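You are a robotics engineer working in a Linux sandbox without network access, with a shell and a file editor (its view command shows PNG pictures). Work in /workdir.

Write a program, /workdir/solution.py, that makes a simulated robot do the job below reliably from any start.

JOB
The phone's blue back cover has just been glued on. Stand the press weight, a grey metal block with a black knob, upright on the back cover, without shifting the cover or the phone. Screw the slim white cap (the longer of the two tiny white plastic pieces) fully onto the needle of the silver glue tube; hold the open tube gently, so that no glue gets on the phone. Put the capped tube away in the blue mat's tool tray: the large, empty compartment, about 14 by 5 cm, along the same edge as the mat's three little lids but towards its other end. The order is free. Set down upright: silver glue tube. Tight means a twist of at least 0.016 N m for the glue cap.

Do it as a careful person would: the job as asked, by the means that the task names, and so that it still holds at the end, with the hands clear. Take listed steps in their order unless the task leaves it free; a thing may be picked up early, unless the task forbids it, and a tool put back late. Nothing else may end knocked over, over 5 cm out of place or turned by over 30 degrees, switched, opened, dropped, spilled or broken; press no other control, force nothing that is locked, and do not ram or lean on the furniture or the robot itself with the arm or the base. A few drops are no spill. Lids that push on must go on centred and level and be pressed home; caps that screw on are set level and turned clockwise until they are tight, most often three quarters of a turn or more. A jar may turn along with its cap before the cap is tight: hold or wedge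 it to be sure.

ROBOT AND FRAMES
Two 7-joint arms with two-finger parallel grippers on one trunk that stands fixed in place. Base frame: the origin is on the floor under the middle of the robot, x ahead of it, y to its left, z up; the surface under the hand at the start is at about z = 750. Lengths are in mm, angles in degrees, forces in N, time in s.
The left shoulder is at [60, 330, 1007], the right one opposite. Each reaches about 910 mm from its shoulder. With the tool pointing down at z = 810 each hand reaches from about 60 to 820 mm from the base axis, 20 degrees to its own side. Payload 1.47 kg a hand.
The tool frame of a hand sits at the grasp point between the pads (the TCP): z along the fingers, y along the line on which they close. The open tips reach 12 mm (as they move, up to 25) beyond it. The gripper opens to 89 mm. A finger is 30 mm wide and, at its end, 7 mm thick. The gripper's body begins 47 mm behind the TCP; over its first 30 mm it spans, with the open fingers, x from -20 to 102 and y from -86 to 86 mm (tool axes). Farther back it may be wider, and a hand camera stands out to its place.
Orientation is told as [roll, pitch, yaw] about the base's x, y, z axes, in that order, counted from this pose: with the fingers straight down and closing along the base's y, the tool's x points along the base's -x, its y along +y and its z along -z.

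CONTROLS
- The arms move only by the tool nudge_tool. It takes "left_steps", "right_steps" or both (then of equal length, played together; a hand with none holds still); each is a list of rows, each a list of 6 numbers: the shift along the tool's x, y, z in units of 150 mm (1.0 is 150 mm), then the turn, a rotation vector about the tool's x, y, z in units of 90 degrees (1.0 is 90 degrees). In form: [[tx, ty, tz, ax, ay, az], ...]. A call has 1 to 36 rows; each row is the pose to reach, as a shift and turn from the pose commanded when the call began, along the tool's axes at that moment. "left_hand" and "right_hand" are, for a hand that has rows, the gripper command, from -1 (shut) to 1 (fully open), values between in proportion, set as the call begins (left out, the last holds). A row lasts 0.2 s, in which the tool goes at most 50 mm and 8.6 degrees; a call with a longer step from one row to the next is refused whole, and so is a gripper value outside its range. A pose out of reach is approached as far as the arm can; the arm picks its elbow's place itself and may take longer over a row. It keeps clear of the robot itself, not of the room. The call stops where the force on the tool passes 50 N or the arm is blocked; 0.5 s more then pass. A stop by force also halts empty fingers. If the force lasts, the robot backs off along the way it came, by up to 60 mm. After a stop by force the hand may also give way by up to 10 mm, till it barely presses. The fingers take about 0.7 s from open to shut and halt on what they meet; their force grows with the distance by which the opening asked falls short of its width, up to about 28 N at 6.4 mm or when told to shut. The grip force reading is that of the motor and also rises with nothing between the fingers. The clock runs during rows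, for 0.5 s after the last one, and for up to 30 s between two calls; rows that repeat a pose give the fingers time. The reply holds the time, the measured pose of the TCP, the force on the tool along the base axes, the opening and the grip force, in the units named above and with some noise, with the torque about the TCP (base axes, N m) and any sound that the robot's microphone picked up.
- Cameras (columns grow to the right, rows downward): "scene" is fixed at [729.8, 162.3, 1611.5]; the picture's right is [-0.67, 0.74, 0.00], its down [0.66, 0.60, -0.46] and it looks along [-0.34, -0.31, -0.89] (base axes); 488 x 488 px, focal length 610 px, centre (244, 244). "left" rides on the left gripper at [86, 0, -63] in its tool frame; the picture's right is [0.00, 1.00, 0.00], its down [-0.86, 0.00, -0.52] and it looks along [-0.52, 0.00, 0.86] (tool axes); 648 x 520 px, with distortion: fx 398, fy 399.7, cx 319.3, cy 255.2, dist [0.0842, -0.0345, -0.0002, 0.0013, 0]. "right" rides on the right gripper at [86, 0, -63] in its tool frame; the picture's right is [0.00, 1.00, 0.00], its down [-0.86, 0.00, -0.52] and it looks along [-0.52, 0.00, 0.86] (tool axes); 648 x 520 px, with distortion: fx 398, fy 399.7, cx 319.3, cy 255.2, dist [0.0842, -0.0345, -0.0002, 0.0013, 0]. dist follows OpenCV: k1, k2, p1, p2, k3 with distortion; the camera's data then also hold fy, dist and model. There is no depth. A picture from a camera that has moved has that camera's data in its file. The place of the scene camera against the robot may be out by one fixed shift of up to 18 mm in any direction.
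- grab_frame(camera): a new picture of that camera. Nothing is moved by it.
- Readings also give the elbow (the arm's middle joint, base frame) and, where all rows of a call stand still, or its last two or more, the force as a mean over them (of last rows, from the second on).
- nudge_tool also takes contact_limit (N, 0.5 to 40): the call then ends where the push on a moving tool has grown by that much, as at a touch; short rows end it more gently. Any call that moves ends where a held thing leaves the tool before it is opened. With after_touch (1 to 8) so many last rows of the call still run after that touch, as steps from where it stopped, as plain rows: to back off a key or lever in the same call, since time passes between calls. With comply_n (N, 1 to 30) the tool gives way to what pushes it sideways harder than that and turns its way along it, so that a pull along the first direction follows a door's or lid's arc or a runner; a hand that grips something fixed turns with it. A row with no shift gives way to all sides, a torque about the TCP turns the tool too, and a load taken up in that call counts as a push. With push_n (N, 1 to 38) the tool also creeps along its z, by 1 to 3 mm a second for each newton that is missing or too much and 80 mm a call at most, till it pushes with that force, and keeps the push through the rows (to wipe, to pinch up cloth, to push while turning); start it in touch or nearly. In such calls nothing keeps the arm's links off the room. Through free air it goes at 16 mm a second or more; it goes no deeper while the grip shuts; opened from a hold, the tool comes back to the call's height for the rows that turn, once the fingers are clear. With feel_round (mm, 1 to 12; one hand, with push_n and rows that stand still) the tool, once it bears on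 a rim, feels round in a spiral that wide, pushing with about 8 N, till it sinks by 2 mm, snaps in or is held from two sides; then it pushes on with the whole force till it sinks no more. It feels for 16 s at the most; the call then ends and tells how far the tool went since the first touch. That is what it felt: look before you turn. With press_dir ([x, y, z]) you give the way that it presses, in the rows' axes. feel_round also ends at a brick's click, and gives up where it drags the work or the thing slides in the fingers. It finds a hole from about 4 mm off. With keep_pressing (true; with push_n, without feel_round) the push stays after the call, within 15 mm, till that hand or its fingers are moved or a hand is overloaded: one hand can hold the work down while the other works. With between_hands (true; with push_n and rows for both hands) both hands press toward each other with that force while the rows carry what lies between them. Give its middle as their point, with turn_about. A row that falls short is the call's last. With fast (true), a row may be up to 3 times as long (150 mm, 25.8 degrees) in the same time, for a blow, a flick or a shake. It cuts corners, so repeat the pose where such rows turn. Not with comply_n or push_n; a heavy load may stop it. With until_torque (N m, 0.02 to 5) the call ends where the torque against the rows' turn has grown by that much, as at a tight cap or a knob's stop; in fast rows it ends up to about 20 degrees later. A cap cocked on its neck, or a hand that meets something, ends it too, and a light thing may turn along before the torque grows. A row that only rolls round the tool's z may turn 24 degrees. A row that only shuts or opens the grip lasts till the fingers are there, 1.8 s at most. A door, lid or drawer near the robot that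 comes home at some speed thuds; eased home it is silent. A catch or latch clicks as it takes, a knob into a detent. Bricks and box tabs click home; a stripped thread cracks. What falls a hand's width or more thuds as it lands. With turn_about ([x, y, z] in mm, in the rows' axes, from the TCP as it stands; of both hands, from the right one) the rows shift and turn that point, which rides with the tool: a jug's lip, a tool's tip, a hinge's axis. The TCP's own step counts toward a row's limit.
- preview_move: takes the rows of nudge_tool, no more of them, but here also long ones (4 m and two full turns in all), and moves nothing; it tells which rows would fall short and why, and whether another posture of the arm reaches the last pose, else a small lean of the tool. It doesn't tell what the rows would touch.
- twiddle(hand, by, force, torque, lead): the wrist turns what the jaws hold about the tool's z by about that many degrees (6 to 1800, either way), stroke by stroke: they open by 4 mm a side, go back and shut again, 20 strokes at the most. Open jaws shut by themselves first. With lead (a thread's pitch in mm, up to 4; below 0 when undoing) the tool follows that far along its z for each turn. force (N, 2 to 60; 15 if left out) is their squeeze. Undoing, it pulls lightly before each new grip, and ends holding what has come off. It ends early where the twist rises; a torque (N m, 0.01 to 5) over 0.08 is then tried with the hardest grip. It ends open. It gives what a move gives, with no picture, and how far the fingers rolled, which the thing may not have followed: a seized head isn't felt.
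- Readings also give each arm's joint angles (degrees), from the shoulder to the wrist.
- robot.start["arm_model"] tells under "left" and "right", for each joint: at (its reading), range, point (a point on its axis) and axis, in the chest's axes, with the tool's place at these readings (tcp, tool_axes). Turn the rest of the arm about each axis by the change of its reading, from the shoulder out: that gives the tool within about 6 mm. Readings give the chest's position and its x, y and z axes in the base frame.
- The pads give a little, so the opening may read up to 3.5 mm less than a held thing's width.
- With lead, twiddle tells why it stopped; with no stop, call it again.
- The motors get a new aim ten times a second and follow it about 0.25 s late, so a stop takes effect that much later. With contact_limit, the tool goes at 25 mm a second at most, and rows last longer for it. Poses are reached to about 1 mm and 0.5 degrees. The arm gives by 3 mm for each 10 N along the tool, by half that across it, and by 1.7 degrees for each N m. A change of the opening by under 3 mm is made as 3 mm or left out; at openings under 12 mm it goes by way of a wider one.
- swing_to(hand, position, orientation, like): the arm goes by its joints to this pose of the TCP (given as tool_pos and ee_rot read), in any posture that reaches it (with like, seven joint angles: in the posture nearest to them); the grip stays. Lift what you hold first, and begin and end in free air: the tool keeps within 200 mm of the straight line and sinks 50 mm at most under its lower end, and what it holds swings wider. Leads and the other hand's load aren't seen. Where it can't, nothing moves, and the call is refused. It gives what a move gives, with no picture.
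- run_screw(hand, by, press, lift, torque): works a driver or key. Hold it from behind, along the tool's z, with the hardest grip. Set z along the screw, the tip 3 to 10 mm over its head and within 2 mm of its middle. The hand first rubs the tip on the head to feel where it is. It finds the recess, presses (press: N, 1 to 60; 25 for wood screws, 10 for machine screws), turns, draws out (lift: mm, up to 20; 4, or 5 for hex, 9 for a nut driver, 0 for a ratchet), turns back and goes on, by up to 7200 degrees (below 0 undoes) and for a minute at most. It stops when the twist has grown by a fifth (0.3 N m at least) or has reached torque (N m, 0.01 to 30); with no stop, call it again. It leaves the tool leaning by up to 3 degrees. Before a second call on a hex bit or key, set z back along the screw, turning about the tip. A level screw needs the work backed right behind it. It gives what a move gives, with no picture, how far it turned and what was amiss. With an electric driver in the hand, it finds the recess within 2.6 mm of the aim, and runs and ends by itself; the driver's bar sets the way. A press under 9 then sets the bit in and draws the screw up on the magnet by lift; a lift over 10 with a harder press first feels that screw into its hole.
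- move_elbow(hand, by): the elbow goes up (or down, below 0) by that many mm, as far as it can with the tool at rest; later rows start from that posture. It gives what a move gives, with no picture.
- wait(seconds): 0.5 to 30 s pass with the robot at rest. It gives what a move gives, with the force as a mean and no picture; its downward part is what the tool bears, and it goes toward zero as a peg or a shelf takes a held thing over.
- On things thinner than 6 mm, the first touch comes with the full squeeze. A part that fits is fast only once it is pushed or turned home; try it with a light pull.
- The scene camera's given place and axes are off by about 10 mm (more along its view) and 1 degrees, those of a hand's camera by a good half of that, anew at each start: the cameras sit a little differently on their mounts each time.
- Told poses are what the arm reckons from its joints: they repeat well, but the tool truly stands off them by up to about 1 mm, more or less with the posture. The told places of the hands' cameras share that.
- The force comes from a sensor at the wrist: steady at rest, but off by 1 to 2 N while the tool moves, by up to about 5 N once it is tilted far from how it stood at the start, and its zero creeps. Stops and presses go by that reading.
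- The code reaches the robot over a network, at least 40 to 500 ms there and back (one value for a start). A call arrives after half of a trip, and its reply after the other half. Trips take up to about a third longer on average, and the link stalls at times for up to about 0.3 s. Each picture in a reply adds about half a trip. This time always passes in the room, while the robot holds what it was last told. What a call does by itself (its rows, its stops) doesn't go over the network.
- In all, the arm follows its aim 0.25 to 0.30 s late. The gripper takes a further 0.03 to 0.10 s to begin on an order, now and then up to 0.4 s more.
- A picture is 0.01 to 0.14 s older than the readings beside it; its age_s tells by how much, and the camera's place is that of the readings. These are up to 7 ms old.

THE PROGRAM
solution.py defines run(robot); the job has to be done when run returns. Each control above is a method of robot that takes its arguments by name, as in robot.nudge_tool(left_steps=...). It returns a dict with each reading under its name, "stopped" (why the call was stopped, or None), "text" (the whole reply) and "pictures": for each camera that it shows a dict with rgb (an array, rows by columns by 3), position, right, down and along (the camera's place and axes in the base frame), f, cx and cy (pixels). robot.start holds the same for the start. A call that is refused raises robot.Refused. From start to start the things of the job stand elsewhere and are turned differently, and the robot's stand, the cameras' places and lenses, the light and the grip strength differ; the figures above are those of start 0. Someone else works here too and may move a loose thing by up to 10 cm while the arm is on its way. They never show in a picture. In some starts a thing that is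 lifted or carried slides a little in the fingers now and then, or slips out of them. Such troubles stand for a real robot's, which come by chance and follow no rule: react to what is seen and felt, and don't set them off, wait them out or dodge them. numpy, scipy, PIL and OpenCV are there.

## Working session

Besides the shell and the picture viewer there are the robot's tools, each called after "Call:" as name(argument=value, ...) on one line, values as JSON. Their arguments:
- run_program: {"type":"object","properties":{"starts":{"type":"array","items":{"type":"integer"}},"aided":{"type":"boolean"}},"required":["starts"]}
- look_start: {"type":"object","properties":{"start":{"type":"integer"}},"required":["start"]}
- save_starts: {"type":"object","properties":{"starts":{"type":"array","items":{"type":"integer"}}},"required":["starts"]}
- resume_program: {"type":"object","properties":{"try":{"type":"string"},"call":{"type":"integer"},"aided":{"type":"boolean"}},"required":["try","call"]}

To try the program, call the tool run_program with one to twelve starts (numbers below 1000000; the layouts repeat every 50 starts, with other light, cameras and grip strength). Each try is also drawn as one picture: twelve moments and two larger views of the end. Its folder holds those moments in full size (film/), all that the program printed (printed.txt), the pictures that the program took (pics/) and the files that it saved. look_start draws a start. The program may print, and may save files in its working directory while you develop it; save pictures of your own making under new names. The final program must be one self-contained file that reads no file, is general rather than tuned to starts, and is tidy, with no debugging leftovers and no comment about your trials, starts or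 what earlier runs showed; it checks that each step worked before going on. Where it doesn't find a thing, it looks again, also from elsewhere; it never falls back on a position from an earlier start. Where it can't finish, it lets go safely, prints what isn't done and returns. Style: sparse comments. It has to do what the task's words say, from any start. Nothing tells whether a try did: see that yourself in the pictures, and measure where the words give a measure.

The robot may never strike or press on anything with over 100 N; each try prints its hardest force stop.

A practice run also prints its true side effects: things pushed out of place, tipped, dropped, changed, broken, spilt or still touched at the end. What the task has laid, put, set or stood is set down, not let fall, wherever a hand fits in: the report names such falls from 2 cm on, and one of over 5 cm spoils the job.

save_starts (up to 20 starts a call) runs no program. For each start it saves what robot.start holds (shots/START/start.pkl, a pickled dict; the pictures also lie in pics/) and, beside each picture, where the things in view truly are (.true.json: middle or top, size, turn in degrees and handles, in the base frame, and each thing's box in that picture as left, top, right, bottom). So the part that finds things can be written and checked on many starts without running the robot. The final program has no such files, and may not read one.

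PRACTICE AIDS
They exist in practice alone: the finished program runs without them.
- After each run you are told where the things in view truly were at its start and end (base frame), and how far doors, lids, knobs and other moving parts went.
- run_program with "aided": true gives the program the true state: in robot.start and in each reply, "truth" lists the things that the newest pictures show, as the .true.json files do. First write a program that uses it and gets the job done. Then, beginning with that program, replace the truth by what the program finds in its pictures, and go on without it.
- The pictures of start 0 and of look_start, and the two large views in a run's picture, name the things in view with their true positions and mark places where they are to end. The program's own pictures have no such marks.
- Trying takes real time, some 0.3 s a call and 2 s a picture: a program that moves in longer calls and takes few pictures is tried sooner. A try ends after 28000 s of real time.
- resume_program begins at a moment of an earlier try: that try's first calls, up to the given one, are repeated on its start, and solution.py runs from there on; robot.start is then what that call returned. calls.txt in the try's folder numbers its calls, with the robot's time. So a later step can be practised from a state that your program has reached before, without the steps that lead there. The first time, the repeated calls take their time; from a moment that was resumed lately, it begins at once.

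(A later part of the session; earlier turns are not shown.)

View /workdir/runs/024_start0/film.png

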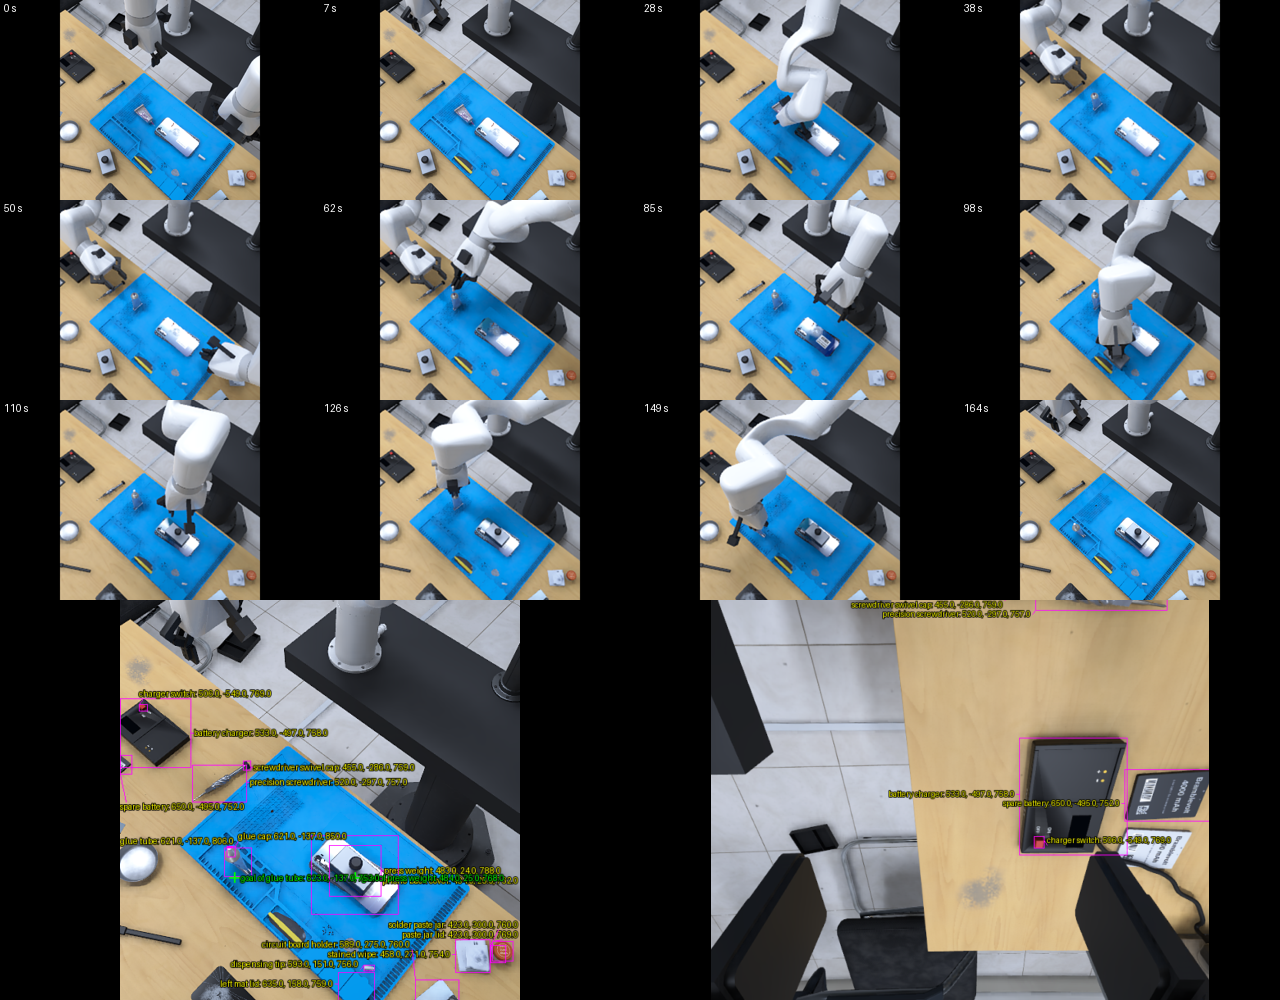

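```bash
cd /workdir; ls; ls src dev runs | head -100; cat src/a_core.py
```

```text
dev
pics
runs
shots
solution.py
src
start0
dev:
chk.py
e1.py
e10.py
e11.py
e12.py
e13.py
e14.py
e15.py
e2.py
e3.py
e4.py
e5.py
e6.py
e7.py
e8.py
e9.py
explib.py
fing.py
fing2.py
fm.npy
handeye.py
harness.py
ik.py
mont.py
summ.py

runs:
004_start0
005_start0
006_start0
007_start0
008_start0
009_start0
010_start0
010_start2
010_start8
011_start0
012_start0
013_start0
014_start0
015_start0
016_start0
017_start0
018_start0
019_start0
020_start0
021_start0
022_start0
022_start1
022_start3
023_start1
024_start0

src:
a_core.py
c_job.py
"""Caps the glue tube, stands it in the mat's tool tray and stands the press weight on the phone's back cover."""
from collections import namedtuple

import cv2
import numpy as np
from scipy.ndimage import map_coordinates
from scipy.optimize import least_squares
from scipy.spatial.transform import Rotation

TABLE_Z, MAT_Z, COVER_Z = 750.0, 753.0, 763.0
UP = np.array([0.0, 0.0, 1.0])
OPEN = 88.8
FINGER_TIP, FINGER_HALF_WIDTH = 24.0, 15.0
CAMERA_PLACE = np.array([86.0, 0.0, -63.3])
CAMERA_AXES = np.array([[0, 1, 0], [-0.856, 0, -0.517], [-0.517, 0, 0.856]]).T

Spot = namedtuple("Spot", "place angle score")


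class Trouble(Exception):
    """A step did not work out."""


def direction(angle):
    return np.array([np.cos(np.radians(angle)), np.sin(np.radians(angle)), 0.0])


def bearing(vector):
    return np.degrees(np.arctan2(vector[1], vector[0]))


def wrap(angle, period=360.0):
    return (angle + period / 2) % period - period / 2


def at_height(point, z):
    return np.array([point[0], point[1], z], float)


def gap(a, b):
    return float(np.hypot(a[0] - b[0], a[1] - b[1]))


def tool_axes(roll, pitch, yaw):
    return Rotation.from_euler("xyz", [roll, pitch, yaw], degrees=True).as_matrix() @ np.diag([-1.0, 1.0, -1.0])


def attitude(heading, lean):
    """Tool axes with the camera towards `heading` and the fingers leaning that way by `lean`."""
    return tool_axes(0, lean, heading - 180)


def ease(count):
    return (1 - np.cos(np.pi * np.arange(1, count + 1) / count)) / 2


class View:
    """A picture with the pose and lens of its camera."""

    def __init__(self, picture, origin=None, axes=None):
        self.rgb = np.asarray(picture["rgb"])
        self.origin = np.array(picture["position"], float) if origin is None else origin
        self.axes = np.array([picture[k] for k in ("right", "down", "along")]).T if axes is None else axes
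        self.focal = np.array([picture["f"], picture.get("fy", picture["f"])])
        self.centre = np.array([picture["cx"], picture["cy"]])
        self.dist = picture.get("dist", [0.0] * 5)
        self.maps = {}

    def project(self, points):
        local = (points - self.origin) @ self.axes
        x, y = np.moveaxis(local[..., :2] / np.maximum(local[..., 2:], 1.0), -1, 0)
        k1, k2, p1, p2, k3 = self.dist
        r2 = np.minimum(x * x + y * y, 1.5)
        scale = 1 + r2 * (k1 + r2 * (k2 + r2 * k3))
        bent = [x * scale + 2 * p1 * x * y + p2 * (r2 + 2 * x * x), y * scale + p1 * (r2 + 2 * y * y) + 2 * p2 * x * y]
        return np.stack(bent, -1) * self.focal + self.centre


# Outline of a fully open finger in the tool frame: tip, back, pad's end, pad's far edge.
FINGER_EDGES = np.array([[[15.2, 47.0, 9.8], [15.2, 50.1, 9.8]], [[15.2, 51.5, 7.8], [15.2, 51.5, -6.2]],
                         [[-11, 44.3, 10.5], [10, 44.3, 10.5]], [[-14.7, 44.3, 6.5], [-14.7, 44.3, -19.5]]])


def fit_mount(picture):
    """The hand camera's true place and axes in the tool frame, from how the open fingers appear."""
    def mount(error):
        return CAMERA_PLACE + error[:3], CAMERA_AXES @ Rotation.from_rotvec(error[3:], degrees=True).as_matrix()

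    nominal = View(picture, CAMERA_PLACE, CAMERA_AXES)
    edges = np.concatenate([FINGER_EDGES, FINGER_EDGES * [1, -1, 1]])
    points = np.linspace(edges[:, 0], edges[:, 1], 10, axis=1).reshape(-1, 3)
    ends = nominal.project(edges)
    normals = (ends[:, 1] - ends[:, 0])[:, ::-1] * [1, -1]
    inside = nominal.project(np.array([[0, 47, -8.0]] * 4 + [[0, -47, -8.0]] * 4))
    normals *= (np.sign(((ends[:, 0] - inside) * normals).sum(1)) / np.linalg.norm(normals, axis=1))[:, None]
    normals = np.repeat(normals, 10, axis=0)
    light = cv2.GaussianBlur(nominal.rgb.max(2).astype(np.float32), (0, 0), 0.7)

    def sample(pixels, order):
        return map_coordinates(light, [pixels[..., 1], pixels[..., 0]], order=order, mode="nearest", prefilter=False)

    shifts = np.stack(np.meshgrid(*[np.arange(-21, 22, 1.5)] * 3), -1).reshape(-1, 3)
    pixels = nominal.project(points - shifts[:, None])
    contrast = np.log((sample(pixels + 3.5 * normals, 0) + 15) / (sample(pixels - 3.5 * normals, 0) + 15))
    error = np.r_[shifts[contrast.clip(-0.3, 0.5).mean(1).argmax()], 0, 0, 0]
    for reach in (6, 3):
        steps = np.arange(-reach, reach, 0.1)
        pixels = View(picture, *mount(error)).project(points)
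        slope = np.gradient(sample(pixels[:, None] + normals[:, None] * steps[:, None], 3), axis=1)
        seen, clear = pixels + normals * steps[slope.argmax(1)][:, None], slope.max(1) > 0.5

        def misfit(trial):
            off = ((View(picture, *mount(trial)).project(points) - seen) * normals).sum(1)
            return np.r_[off * clear / 0.5, trial[3:] / 0.3]

        fit = least_squares(misfit, error, loss="cauchy")
        error = fit.x
    return mount(error) if (clear & (abs(fit.fun[:-3]) < 2)).mean() > 0.55 else None


class Hand:
    """One arm, moved by place, heading and lean from its measured pose."""

    def __init__(self, robot, side, readings):
        self.robot, self.side, self.readings = robot, side, readings
        self.sign = 1 if side == "left" else -1
        self.shoulder = np.array([60.0, 330.0 * self.sign, 1007.0])
        self.mount = None

    def reading(self, name):
        return np.array(self.readings[f"{self.side}_{name}"], float)

    place = property(lambda self: self.reading("tool_pos"))
    axes = property(lambda self: tool_axes(*self.reading("ee_rot")))
    width = property(lambda self: float(self.reading("width")))
    squeeze = property(lambda self: float(self.reading("finger_force")))

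    @property
    def heading(self):
        return self.unwrap(bearing(self.axes[:, 1]) + 90, self.place)

    @property
    def lean(self):
        return np.degrees(np.arctan2(self.axes[:, 2] @ direction(self.heading), -self.axes[2, 2]))

    def outward(self, place):
        return bearing(place - self.shoulder)

    def unwrap(self, heading, place):
        """The same heading, counted from the middle of the wrist's range."""
        return self.outward(place) + wrap(heading - self.outward(place))

    def call(self, control, **arguments):
        reply = getattr(self.robot, control)(**arguments)
        self.readings.update(reply)
        return reply

    def send(self, rows, grip=None, **options):
        """Plays rows; returns why they were stopped, or None."""
        options[f"{self.side}_steps"] = [[float(value) for value in row] for row in rows]
        if grip is not None:
            options[f"{self.side}_hand"] = float(np.clip(2 * grip / OPEN - 1, -1, 1))
        reply = self.call("nudge_tool", **options)
        if "out of reach" in reply["text"]:
            self.call("swing_to", hand=self.side, position=(self.place + 5 * UP).tolist(),
                      orientation=self.reading("ee_rot").tolist(), like=self.reading("joint angles").tolist())
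            raise Trouble(f"a pose is out of the {self.side} arm's reach")
        return reply["stopped"]

    def rows(self, poses):
        place, axes = self.place, self.axes
        return [np.r_[axes.T @ (p - place) / 150, Rotation.from_matrix(axes.T @ a).as_rotvec(degrees=True) / 90]
                for p, a in poses]

    def follow(self, poses, grip=None, **options):
        for first in range(0, len(poses), 23):
            stopped = self.send(self.rows(poses[first:first + 23]), grip, **options)
            if stopped:
                return stopped
        return None

    def path(self, place, heading=None, lean=None, step=40.0):
        start = np.r_[self.place, self.heading, self.lean]
        end = np.r_[place, start[3] if heading is None else self.unwrap(heading, place), start[4] if lean is None else lean]
        change = end - start
        count = int(1.6 * max(np.linalg.norm(change[:3]) / step, np.linalg.norm(change[3:]) / 7.5)) + 1
        return [(pose[:3], attitude(*pose[3:])) for pose in start + change * ease(count)[:, None]]

    def move(self, place, heading=None, lean=None, grip=None, step=40.0):
        stopped = self.follow(self.path(place, heading, lean, step), grip)
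        if stopped:
            raise Trouble(f"the {self.side} hand was stopped: {stopped}")

    def feel(self, place, limit, step=4.0):
        """Goes straight to a place; returns True if it touched something on the way."""
        start, axes = self.place, self.axes
        count = int(np.linalg.norm(place - start) / step) + 1
        stopped = self.follow([(p, axes) for p in np.linspace(start, place, count + 1)[1:]], contact_limit=limit)
        if stopped and "left the tool" in stopped:
            raise Trouble(f"the {self.side} hand lost what it held")
        return bool(stopped)

    def roll(self, angle, step=23.0, hold=0, **options):
        """Turns about the tool's z: clockwise, seen from above, for a positive angle."""
        turns = np.linspace(0, angle, int(abs(angle) / step) + 2)[1:].tolist() + [angle] * hold
        return self.send([[0, 0, 0, 0, 0, turn / 90] for turn in turns], **options)

    def grip(self, width):
        self.send([[0.0] * 6] * 2, width)

    def look(self):
        picture = self.robot.grab_frame(camera=self.side)["pictures"][self.side]
        return View(picture, self.place + self.axes @ self.mount[0], self.axes @ self.mount[1])

    def look_at(self, point, heading, lean, distance, grip=OPEN):
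        place = point - attitude(heading, lean) @ (CAMERA_PLACE + distance * CAMERA_AXES[:, 2])
        self.move(place, heading, lean, grip)
        return self.look()

    def park(self):
        posture = [25, -30, -28, 136, -14, 71, -85]
        self.call("swing_to", hand=self.side, position=[400.0, 380.0 * self.sign, 1000.0],
                  orientation=[0.0, 0.0, 90.0 * self.sign], like=posture)

    def calibrate(self):
        for shift in (0, 80, 160):
            self.move(self.place - [0, shift * self.sign, 0], grip=OPEN)
            self.mount = fit_mount(self.robot.grab_frame(camera=self.side)["pictures"][self.side])
            if self.mount:
                return
        raise Trouble(f"the {self.side} camera does not show the fingers clearly")
```

```bash
cd /workdir; cat src/c_job.py; cat dev/harness.py; cat dev/summ.py dev/mont.py
```

```text
# Places on the mat, from its middle: along its length towards the tray's end, and across towards the tray's edge.
TRAY = (106.0, 112.0)
WORK_SPOTS = [(145.0, -20.0), (145.0, 10.0), (145.0, 35.0), (145.0, -50.0)]

TUBE_LENGTH, TUBE_RADIUS, NOZZLE_AT = 106.0, 13.2, 37.0
CAP_LENGTH, CAP_RADIUS = 26.0, 4.3
CAP_SEAT = 86.0
KNOB_Z = 46.0


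def fingers_below(lean):
    """How far the fingers' lowest corner lies under the TCP."""
    return FINGER_TIP * np.cos(np.radians(lean)) + FINGER_HALF_WIDTH * abs(np.sin(np.radians(lean)))


class Job:
    def __init__(self, robot):
        self.robot = robot
        readings = dict(robot.start)
        self.left, self.right = Hand(robot, "left", readings), Hand(robot, "right", readings)

    def scene(self):
        return View(self.robot.grab_frame(camera="scene")["pictures"]["scene"])

    def on_mat(self, along, across):
        return self.mat.place + along * direction(self.mat.angle) + across * direction(self.mat.angle + 90)

    def survey(self):
        for hand in (self.left, self.right):
            hand.park()
        for hand in (self.left, self.right):
            hand.calibrate()
        scene = self.scene()
        mat = find(scene, "mat", None)
        self.weight = find(scene, "weight", None)
        view = self.right.look_at(mat.place - [25, 0, 0], 0, 31, 430)
        self.mat = find(view, "mat", None)
        self.cover, self.tube, self.cap = (find(view, name, None) for name in ("cover", "tube", "cap"))

    def stand_tube(self):
        hand = self.right
        for _ in range(3):
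            tube = self.tube = find(hand.look_at(self.tube.place, self.tube.angle, 20, 190), "tube", self.tube.place)
            along = direction(tube.angle)
            grasp = tube.place + 25 * along + 17 * UP
            hand.move(grasp + 40 * UP, tube.angle, -25, grip=46)
            if gap(find(hand.look(), "nozzle", tube.place + NOZZLE_AT * along).place, tube.place + NOZZLE_AT * along) > 5:
                continue
            hand.feel(grasp, 3)
            if gap(find(hand.look(), "nozzle", tube.place + NOZZLE_AT * along).place, tube.place + NOZZLE_AT * along) < 5:
                break
            hand.move(grasp + 50 * UP)
        hand.grip(30.5)
        hand.feel(grasp - 40 * along, 3)
        note("dragged", hand)
        hand.grip(37)
        hand.grip(28.8)
        note("squeezed", hand)
        tail = hand.place - (14.7 + TUBE_LENGTH / 2) * along - 17 * UP
        held = hand.axes.T @ (tail - hand.place)
        spot = min((self.on_mat(*s) for s in WORK_SPOTS), key=lambda p: abs(p[0] - 490))
        start, heading = hand.heading, hand.unwrap(self.mat.angle + 180, spot)
        poses = [(hand.place + lift * UP, hand.axes) for lift in (2, 6)]
        for tilt in 90 * ease(20):
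            share = 1 - np.cos(np.radians(tilt))
            axes = attitude(start + share * (heading - start), tilt - 25)
            poses.append((at_height(tail + share * (spot - tail), MAT_Z + 6 + TUBE_RADIUS * (1 - share)) - axes @ held, axes))
        note("erect " + str(hand.follow(poses)), hand)
        note("touch %s" % hand.feel(hand.place - 16 * UP, 1.0, 1.2), hand)
        hand.grip(55)
        hand.move(hand.place - 80 * direction(heading) + 14 * UP, heading, 75, step=20)
        self.stand = locate_upright([hand.look()], "nozzle", spot)

    def fetch_cap(self):
        hand = self.left
        for _ in range(3):
            cap = self.cap = find(hand.look_at(self.cap.place, self.cap.angle, 31, 170), "cap", self.cap.place)
            grasp = at_height(cap.place - 13 * direction(cap.angle), MAT_Z + fingers_below(45))
            hand.move(grasp + 25 * UP, cap.angle, 45, grip=22)
            cap = self.cap = find(hand.look(), "cap", cap.place)
            if gap(cap.place - 13 * direction(cap.angle), grasp) > 5:
                continue
            grasp = at_height(cap.place - 13 * direction(cap.angle), grasp[2])
            hand.move(grasp + 4 * UP, cap.angle, step=8)
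            note("mat %s" % hand.feel(grasp - 2.5 * UP, 1.0, 0.8), hand)
            hand.move(hand.place + 0.8 * UP)
            if gap(find(hand.look(), "cap", cap.place).place, cap.place) < 4:
                break
            hand.move(grasp + 40 * UP)
        hand.grip(0)
        self.mouth = hand.axes.T @ (at_height(cap.place, hand.place[2] - fingers_below(45) - 0.6 + CAP_RADIUS)
                                    + CAP_LENGTH / 2 * direction(cap.angle) - hand.place)
        hand.move(hand.place + 35 * UP, step=15)
        note("cap lifted", hand)

    def fit_cap(self):
        hand = self.left
        heading = self.mat.angle - 90
        tip = at_height(self.stand, MAT_Z + TUBE_LENGTH)
        hover = tip - attitude(heading, -45) @ self.mouth
        hand.move(at_height(hand.place, 900), lean=10)
        hand.move(hover + 40 * UP + [0, 60, 0], heading, -45)
        hand.move(hover + 12 * UP)
        for _ in range(3):
            views = [hand.look(), self.right.look()]
            self.stand = locate_upright(views, "nozzle", self.stand)
            mouth = locate_upright(views, "held cap", hand.place + hand.axes @ self.mouth)
            off = at_height(self.stand - mouth, 0)
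            note("off %s model %s" % (off.round(1), (hand.place + hand.axes @ self.mouth - mouth).round(1)), hand)
            hand.move(hand.place + off)
            if np.linalg.norm(off) < 1.0:
                break
        top = hand.place
        hand.feel(top - 27 * UP, 1.0, 3)
        note("seat %s" % hand.feel(top - 38 * UP, 1.2, 0.8), hand)
        self.right.look()
        hand.grip(26)
        note("released", hand)
        hand.move(hand.place + 25 * direction(heading) + 45 * UP, step=15)
        hand.move(at_height(hand.place + [0, 150, 0], 980), lean=0)
        hand.move(np.array([400.0, 380.0, 1000.0]), -90, 0, grip=OPEN)
        self.stand = locate_upright([self.right.look()], "capped", self.stand)
        self.right.move(at_height(self.right.place, 980), lean=30, grip=OPEN)

    def place_weight(self):
        cover = self.cover = find(self.right.look_at(self.cover.place, 0, 31, 270), "cover", self.cover.place)
        hand = min((self.left, self.right), key=lambda h: gap(h.shoulder, self.weight.place))
        if hand is self.left:
            self.right.move(np.array([400.0, -380.0, 1000.0]), 90, 0)
        for _ in range(3):
            heading = hand.outward(self.weight.place)
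            lean = float(np.clip(30 + (gap(hand.shoulder, self.weight.place) - 770) / 4, 30, 60))
            offset = attitude(heading, lean) @ [0, 0, 15]
            hand.move(at_height(self.weight.place, TABLE_Z + KNOB_Z + 85) - offset, heading, lean, grip=OPEN)
            seen = find(hand.look(), "weight", self.weight.place)
            grasp = at_height(seen.place, TABLE_Z + KNOB_Z) - offset
            hand.move(grasp + 35 * UP, grip=50)
            self.weight = find(hand.look(), "weight", seen.place)
            if gap(self.weight.place, seen.place) > 6:
                continue
            grasp = at_height(self.weight.place, TABLE_Z + KNOB_Z) - offset
            hand.feel(grasp, 4)
            if gap(find(hand.look(), "knob", seen.place).place, seen.place) < 6:
                break
            hand.move(grasp + 50 * UP)
        hand.grip(0)
        note("knob", hand)
        hand.move(grasp + 35 * UP, step=10)
        note("lifted", hand)
        end = heading + wrap(cover.angle - self.weight.angle, 180)
        over = at_height(cover.place, COVER_Z + KNOB_Z + 12) - attitude(end, lean) @ [0, 0, 15]
        side = direction(cover.angle + 90)
        side = side * np.sign(side @ (self.weight.place - cover.place))
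        hand.move(at_height(over + 110 * side, hand.place[2]), end, step=30)
        hand.move(over, step=20)
        note("over", hand)
        hand.move(over - 7 * UP)
        note("down %s" % hand.feel(over - 20 * UP, 2.5, 0.8), hand)
        hand.grip(50)
        hand.move(hand.place + 70 * UP, step=15)
        find(hand.look(), "weight on cover", cover.place)
        hand.move(at_height(hand.place, 980), lean=0)
        if hand is self.left:
            hand.move(np.array([400.0, 380.0, 1000.0]), -90, 0, grip=OPEN)

    def tighten(self):
        hand = self.right
        top = MAT_Z + CAP_SEAT + CAP_LENGTH
        first = hand.outward(self.stand) + 150
        hand.move(at_height(self.stand, 980), first - 90, 0, grip=OPEN)
        hand.move(at_height(self.stand, top + 45), step=25)
        views = [hand.look()]
        hand.roll(-90)
        views.append(hand.look())
        self.stand = locate_upright(views, "capped", self.stand)
        hand.move(at_height(self.stand, top + 32), lean=0, grip=24)
        hand.feel(at_height(self.stand, top + 8), 1.0)
        locate_upright([hand.look()], "capped", self.stand)
        turned = 0
        for stroke in range(4):
            hand.grip(0)
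            before = hand.heading
            stopped = hand.roll(300, 12, push_n=6, until_torque=0.03)
            turned += before - hand.heading
            note("stroke %d %s" % (turned, stopped), hand)
            if stopped:
                hand.roll(12, 4, hold=4, push_n=6)
                note("check", hand)
                break
            hand.grip(22)
            hand.move(at_height(hand.place, top + 7))
            hand.roll(hand.heading - first)

    def stow(self):
        hand = self.right
        hand.move(hand.place + 22 * UP, step=8)
        note("tube lifted", hand)
        tail = find(hand.look(), "tail", hand.place)
        tray = self.on_mat(*TRAY)
        turn = wrap(self.mat.angle - tail.angle, 180)
        heading = min((hand.heading + turn + k for k in (-180, 0, 180)), key=lambda h: abs(h - hand.outward(tray)))
        hand.move(at_height(tray, hand.place[2]), heading, step=25)
        hand.look()
        hand.move(hand.place - 15 * UP, step=8)
        note("tray %s" % hand.feel(hand.place - 16 * UP, 1.0, 0.8), hand)
        hand.grip(30)
        hand.move(hand.place + 50 * UP, step=12)
        locate_upright([hand.look()], "capped", tray)
        hand.move(hand.place + 60 * UP, grip=OPEN)
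        hand.look_at(self.mat.place - [25, 0, 0], 0, 31, 430)
        hand.move(np.array([400.0, -380.0, 1000.0]), 90, 0)


def run(robot):
    job = Job(robot)
    for step in (job.survey, job.stand_tube, job.fetch_cap, job.fit_cap, job.place_weight, job.tighten, job.stow):
        step()


import pickle
DEV=dict(truth={},views=[],calls=[],log=open('log.txt','w'))
NAMES={'mat':'silicone repair mat','weight':'press weight','knob':'press weight','weight on cover':'press weight','cover':'phone back cover','tube':'glue tube','nozzle':'glue tube','tail':'glue tube','cap':'glue cap','held cap':'glue cap','capped':'glue cap'}
class Spy:
    def __init__(s,r): s.r=r; s.start=r.start; s.Refused=r.Refused; s.keep(r.start)
    def keep(s,rep):
        for t in rep.get('truth',[]): DEV['truth'][t['name']]=t
        return rep
    def __getattr__(s,n):
        return lambda **k: s.keep(getattr(s.r,n)(**k))
_init=View.__init__
def brief(n):
    t=DEV['truth'].get(n); return '%s y%d t%d'%([int(v) for v in t['centre']],t['yaw'],t['tilt']) if t else '-'
_look=Hand.look
def look(self):
    v=_look(self); v.meta=dict(side=self.side,place=self.place,axes=self.axes,width=self.width,truth={k:dict(DEV['truth'][k]) for k in set(NAMES.values()) if k in DEV['truth']}); DEV['views'].append(v); return v
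Hand.look=look
_scene=Job.scene
def scene(self):
    v=_scene(self); v.meta=dict(side='scene',truth={k:dict(DEV['truth'][k]) for k in set(NAMES.values()) if k in DEV['truth']}); DEV['views'].append(v); return v
Job.scene=scene
def note(tag,hand):
    if tag.split()[0] in ('dragged','erect','touch','cap','seat','released','stroke','check','tray','over','down'): hand.look()
    print('%.0f'%hand.readings['clock'],tag[:70],hand.side[0],hand.place.round(1),'h%.0f l%.0f'%(hand.heading,hand.lean),'w',hand.width,'g',hand.squeeze,'F',hand.reading('ft_force'),'Tz',hand.reading('ft_torque')[2],'|',*( (brief('press weight'),brief('phone back cover')) if tag.split()[0] in('knob','lifted','over','down') else (brief('glue tube'),brief('glue cap'))),file=DEV['log'],flush=True)
def find(view,name,near):
    DEV['calls'].append((name,[DEV['views'].index(view)],near)); t=DEV['truth'][NAMES[name]]; c=np.array(t['centre']); a=t['yaw']
    if name in('tube','nozzle'): a-=90
    if name=='nozzle': c=c+NOZZLE_AT*direction(a)
    if name=='cap': a+=90
    if name=='mat': c[2]=MAT_Z
    return Spot(c,a,1)
def locate_upright(views,name,near):
    DEV['calls'].append(('up '+name,[DEV['views'].index(v) for v in views],near)); return at_height(DEV['truth'][NAMES[name]]['centre'],near[2])
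_run=run
def run(robot):
    try: _run(Spy(robot))
    finally: pickle.dump(dict(views=[{k:x for k,x in v.__dict__.items() if k!='maps'} for v in DEV['views']],calls=DEV['calls']),open('data.pkl','wb'))
import json,pickle,glob,sys,os
import numpy as np
def truth(s):
    d={}
    for c in ['scene','left','right']:
        for t in json.load(open(f'/workdir/shots/{s}/pics/000_{c}.true.json'))['things']:
            d.setdefault(t['name'],t)
    return d
if __name__=='__main__':
  for s in sorted(int(x) for x in os.listdir('/workdir/shots')):
    d=truth(s)
    st=pickle.load(open(f'/workdir/shots/{s}/start.pkl','rb'))
    print(s,'L',st['left_tool_pos'],'R',st['right_tool_pos'], 'scene', st['pictures']['scene']['position'])
    for n in ['press weight','phone back cover','opened phone','glue tube','glue cap','dispensing tip','mat tool tray']:
        t=d.get(n)
        if t: print('   ',n,t.get('centre',t.get('top')),t.get('size'),t.get('yaw'),t.get('tilt'),t.get('foot_top_z'))
import sys,cv2,numpy as np
# usage: mont.py out cols scale file[:x0,y0,x1,y1] ...
out,cols,sc=sys.argv[1],int(sys.argv[2]),float(sys.argv[3]); ims=[]
for a in sys.argv[4:]:
    f,_,c=a.partition(':'); im=cv2.imread(f)
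    if c:
        x0,y0,x1,y1=map(int,c.split(',')); im=im[y0:y1,x0:x1]
    ims.append(cv2.resize(im,None,fx=sc,fy=sc,interpolation=cv2.INTER_CUBIC if sc>=1 else cv2.INTER_AREA))
H=max(i.shape[0] for i in ims);W=max(i.shape[1] for i in ims)
rows=(len(ims)+cols-1)//cols; M=np.zeros((rows*H,cols*W,3),np.uint8)
for k,i in enumerate(ims): M[k//cols*H:k//cols*H+i.shape[0],k%cols*W:k%cols*W+i.shape[1]]=i
cv2.imwrite(out,M)
```

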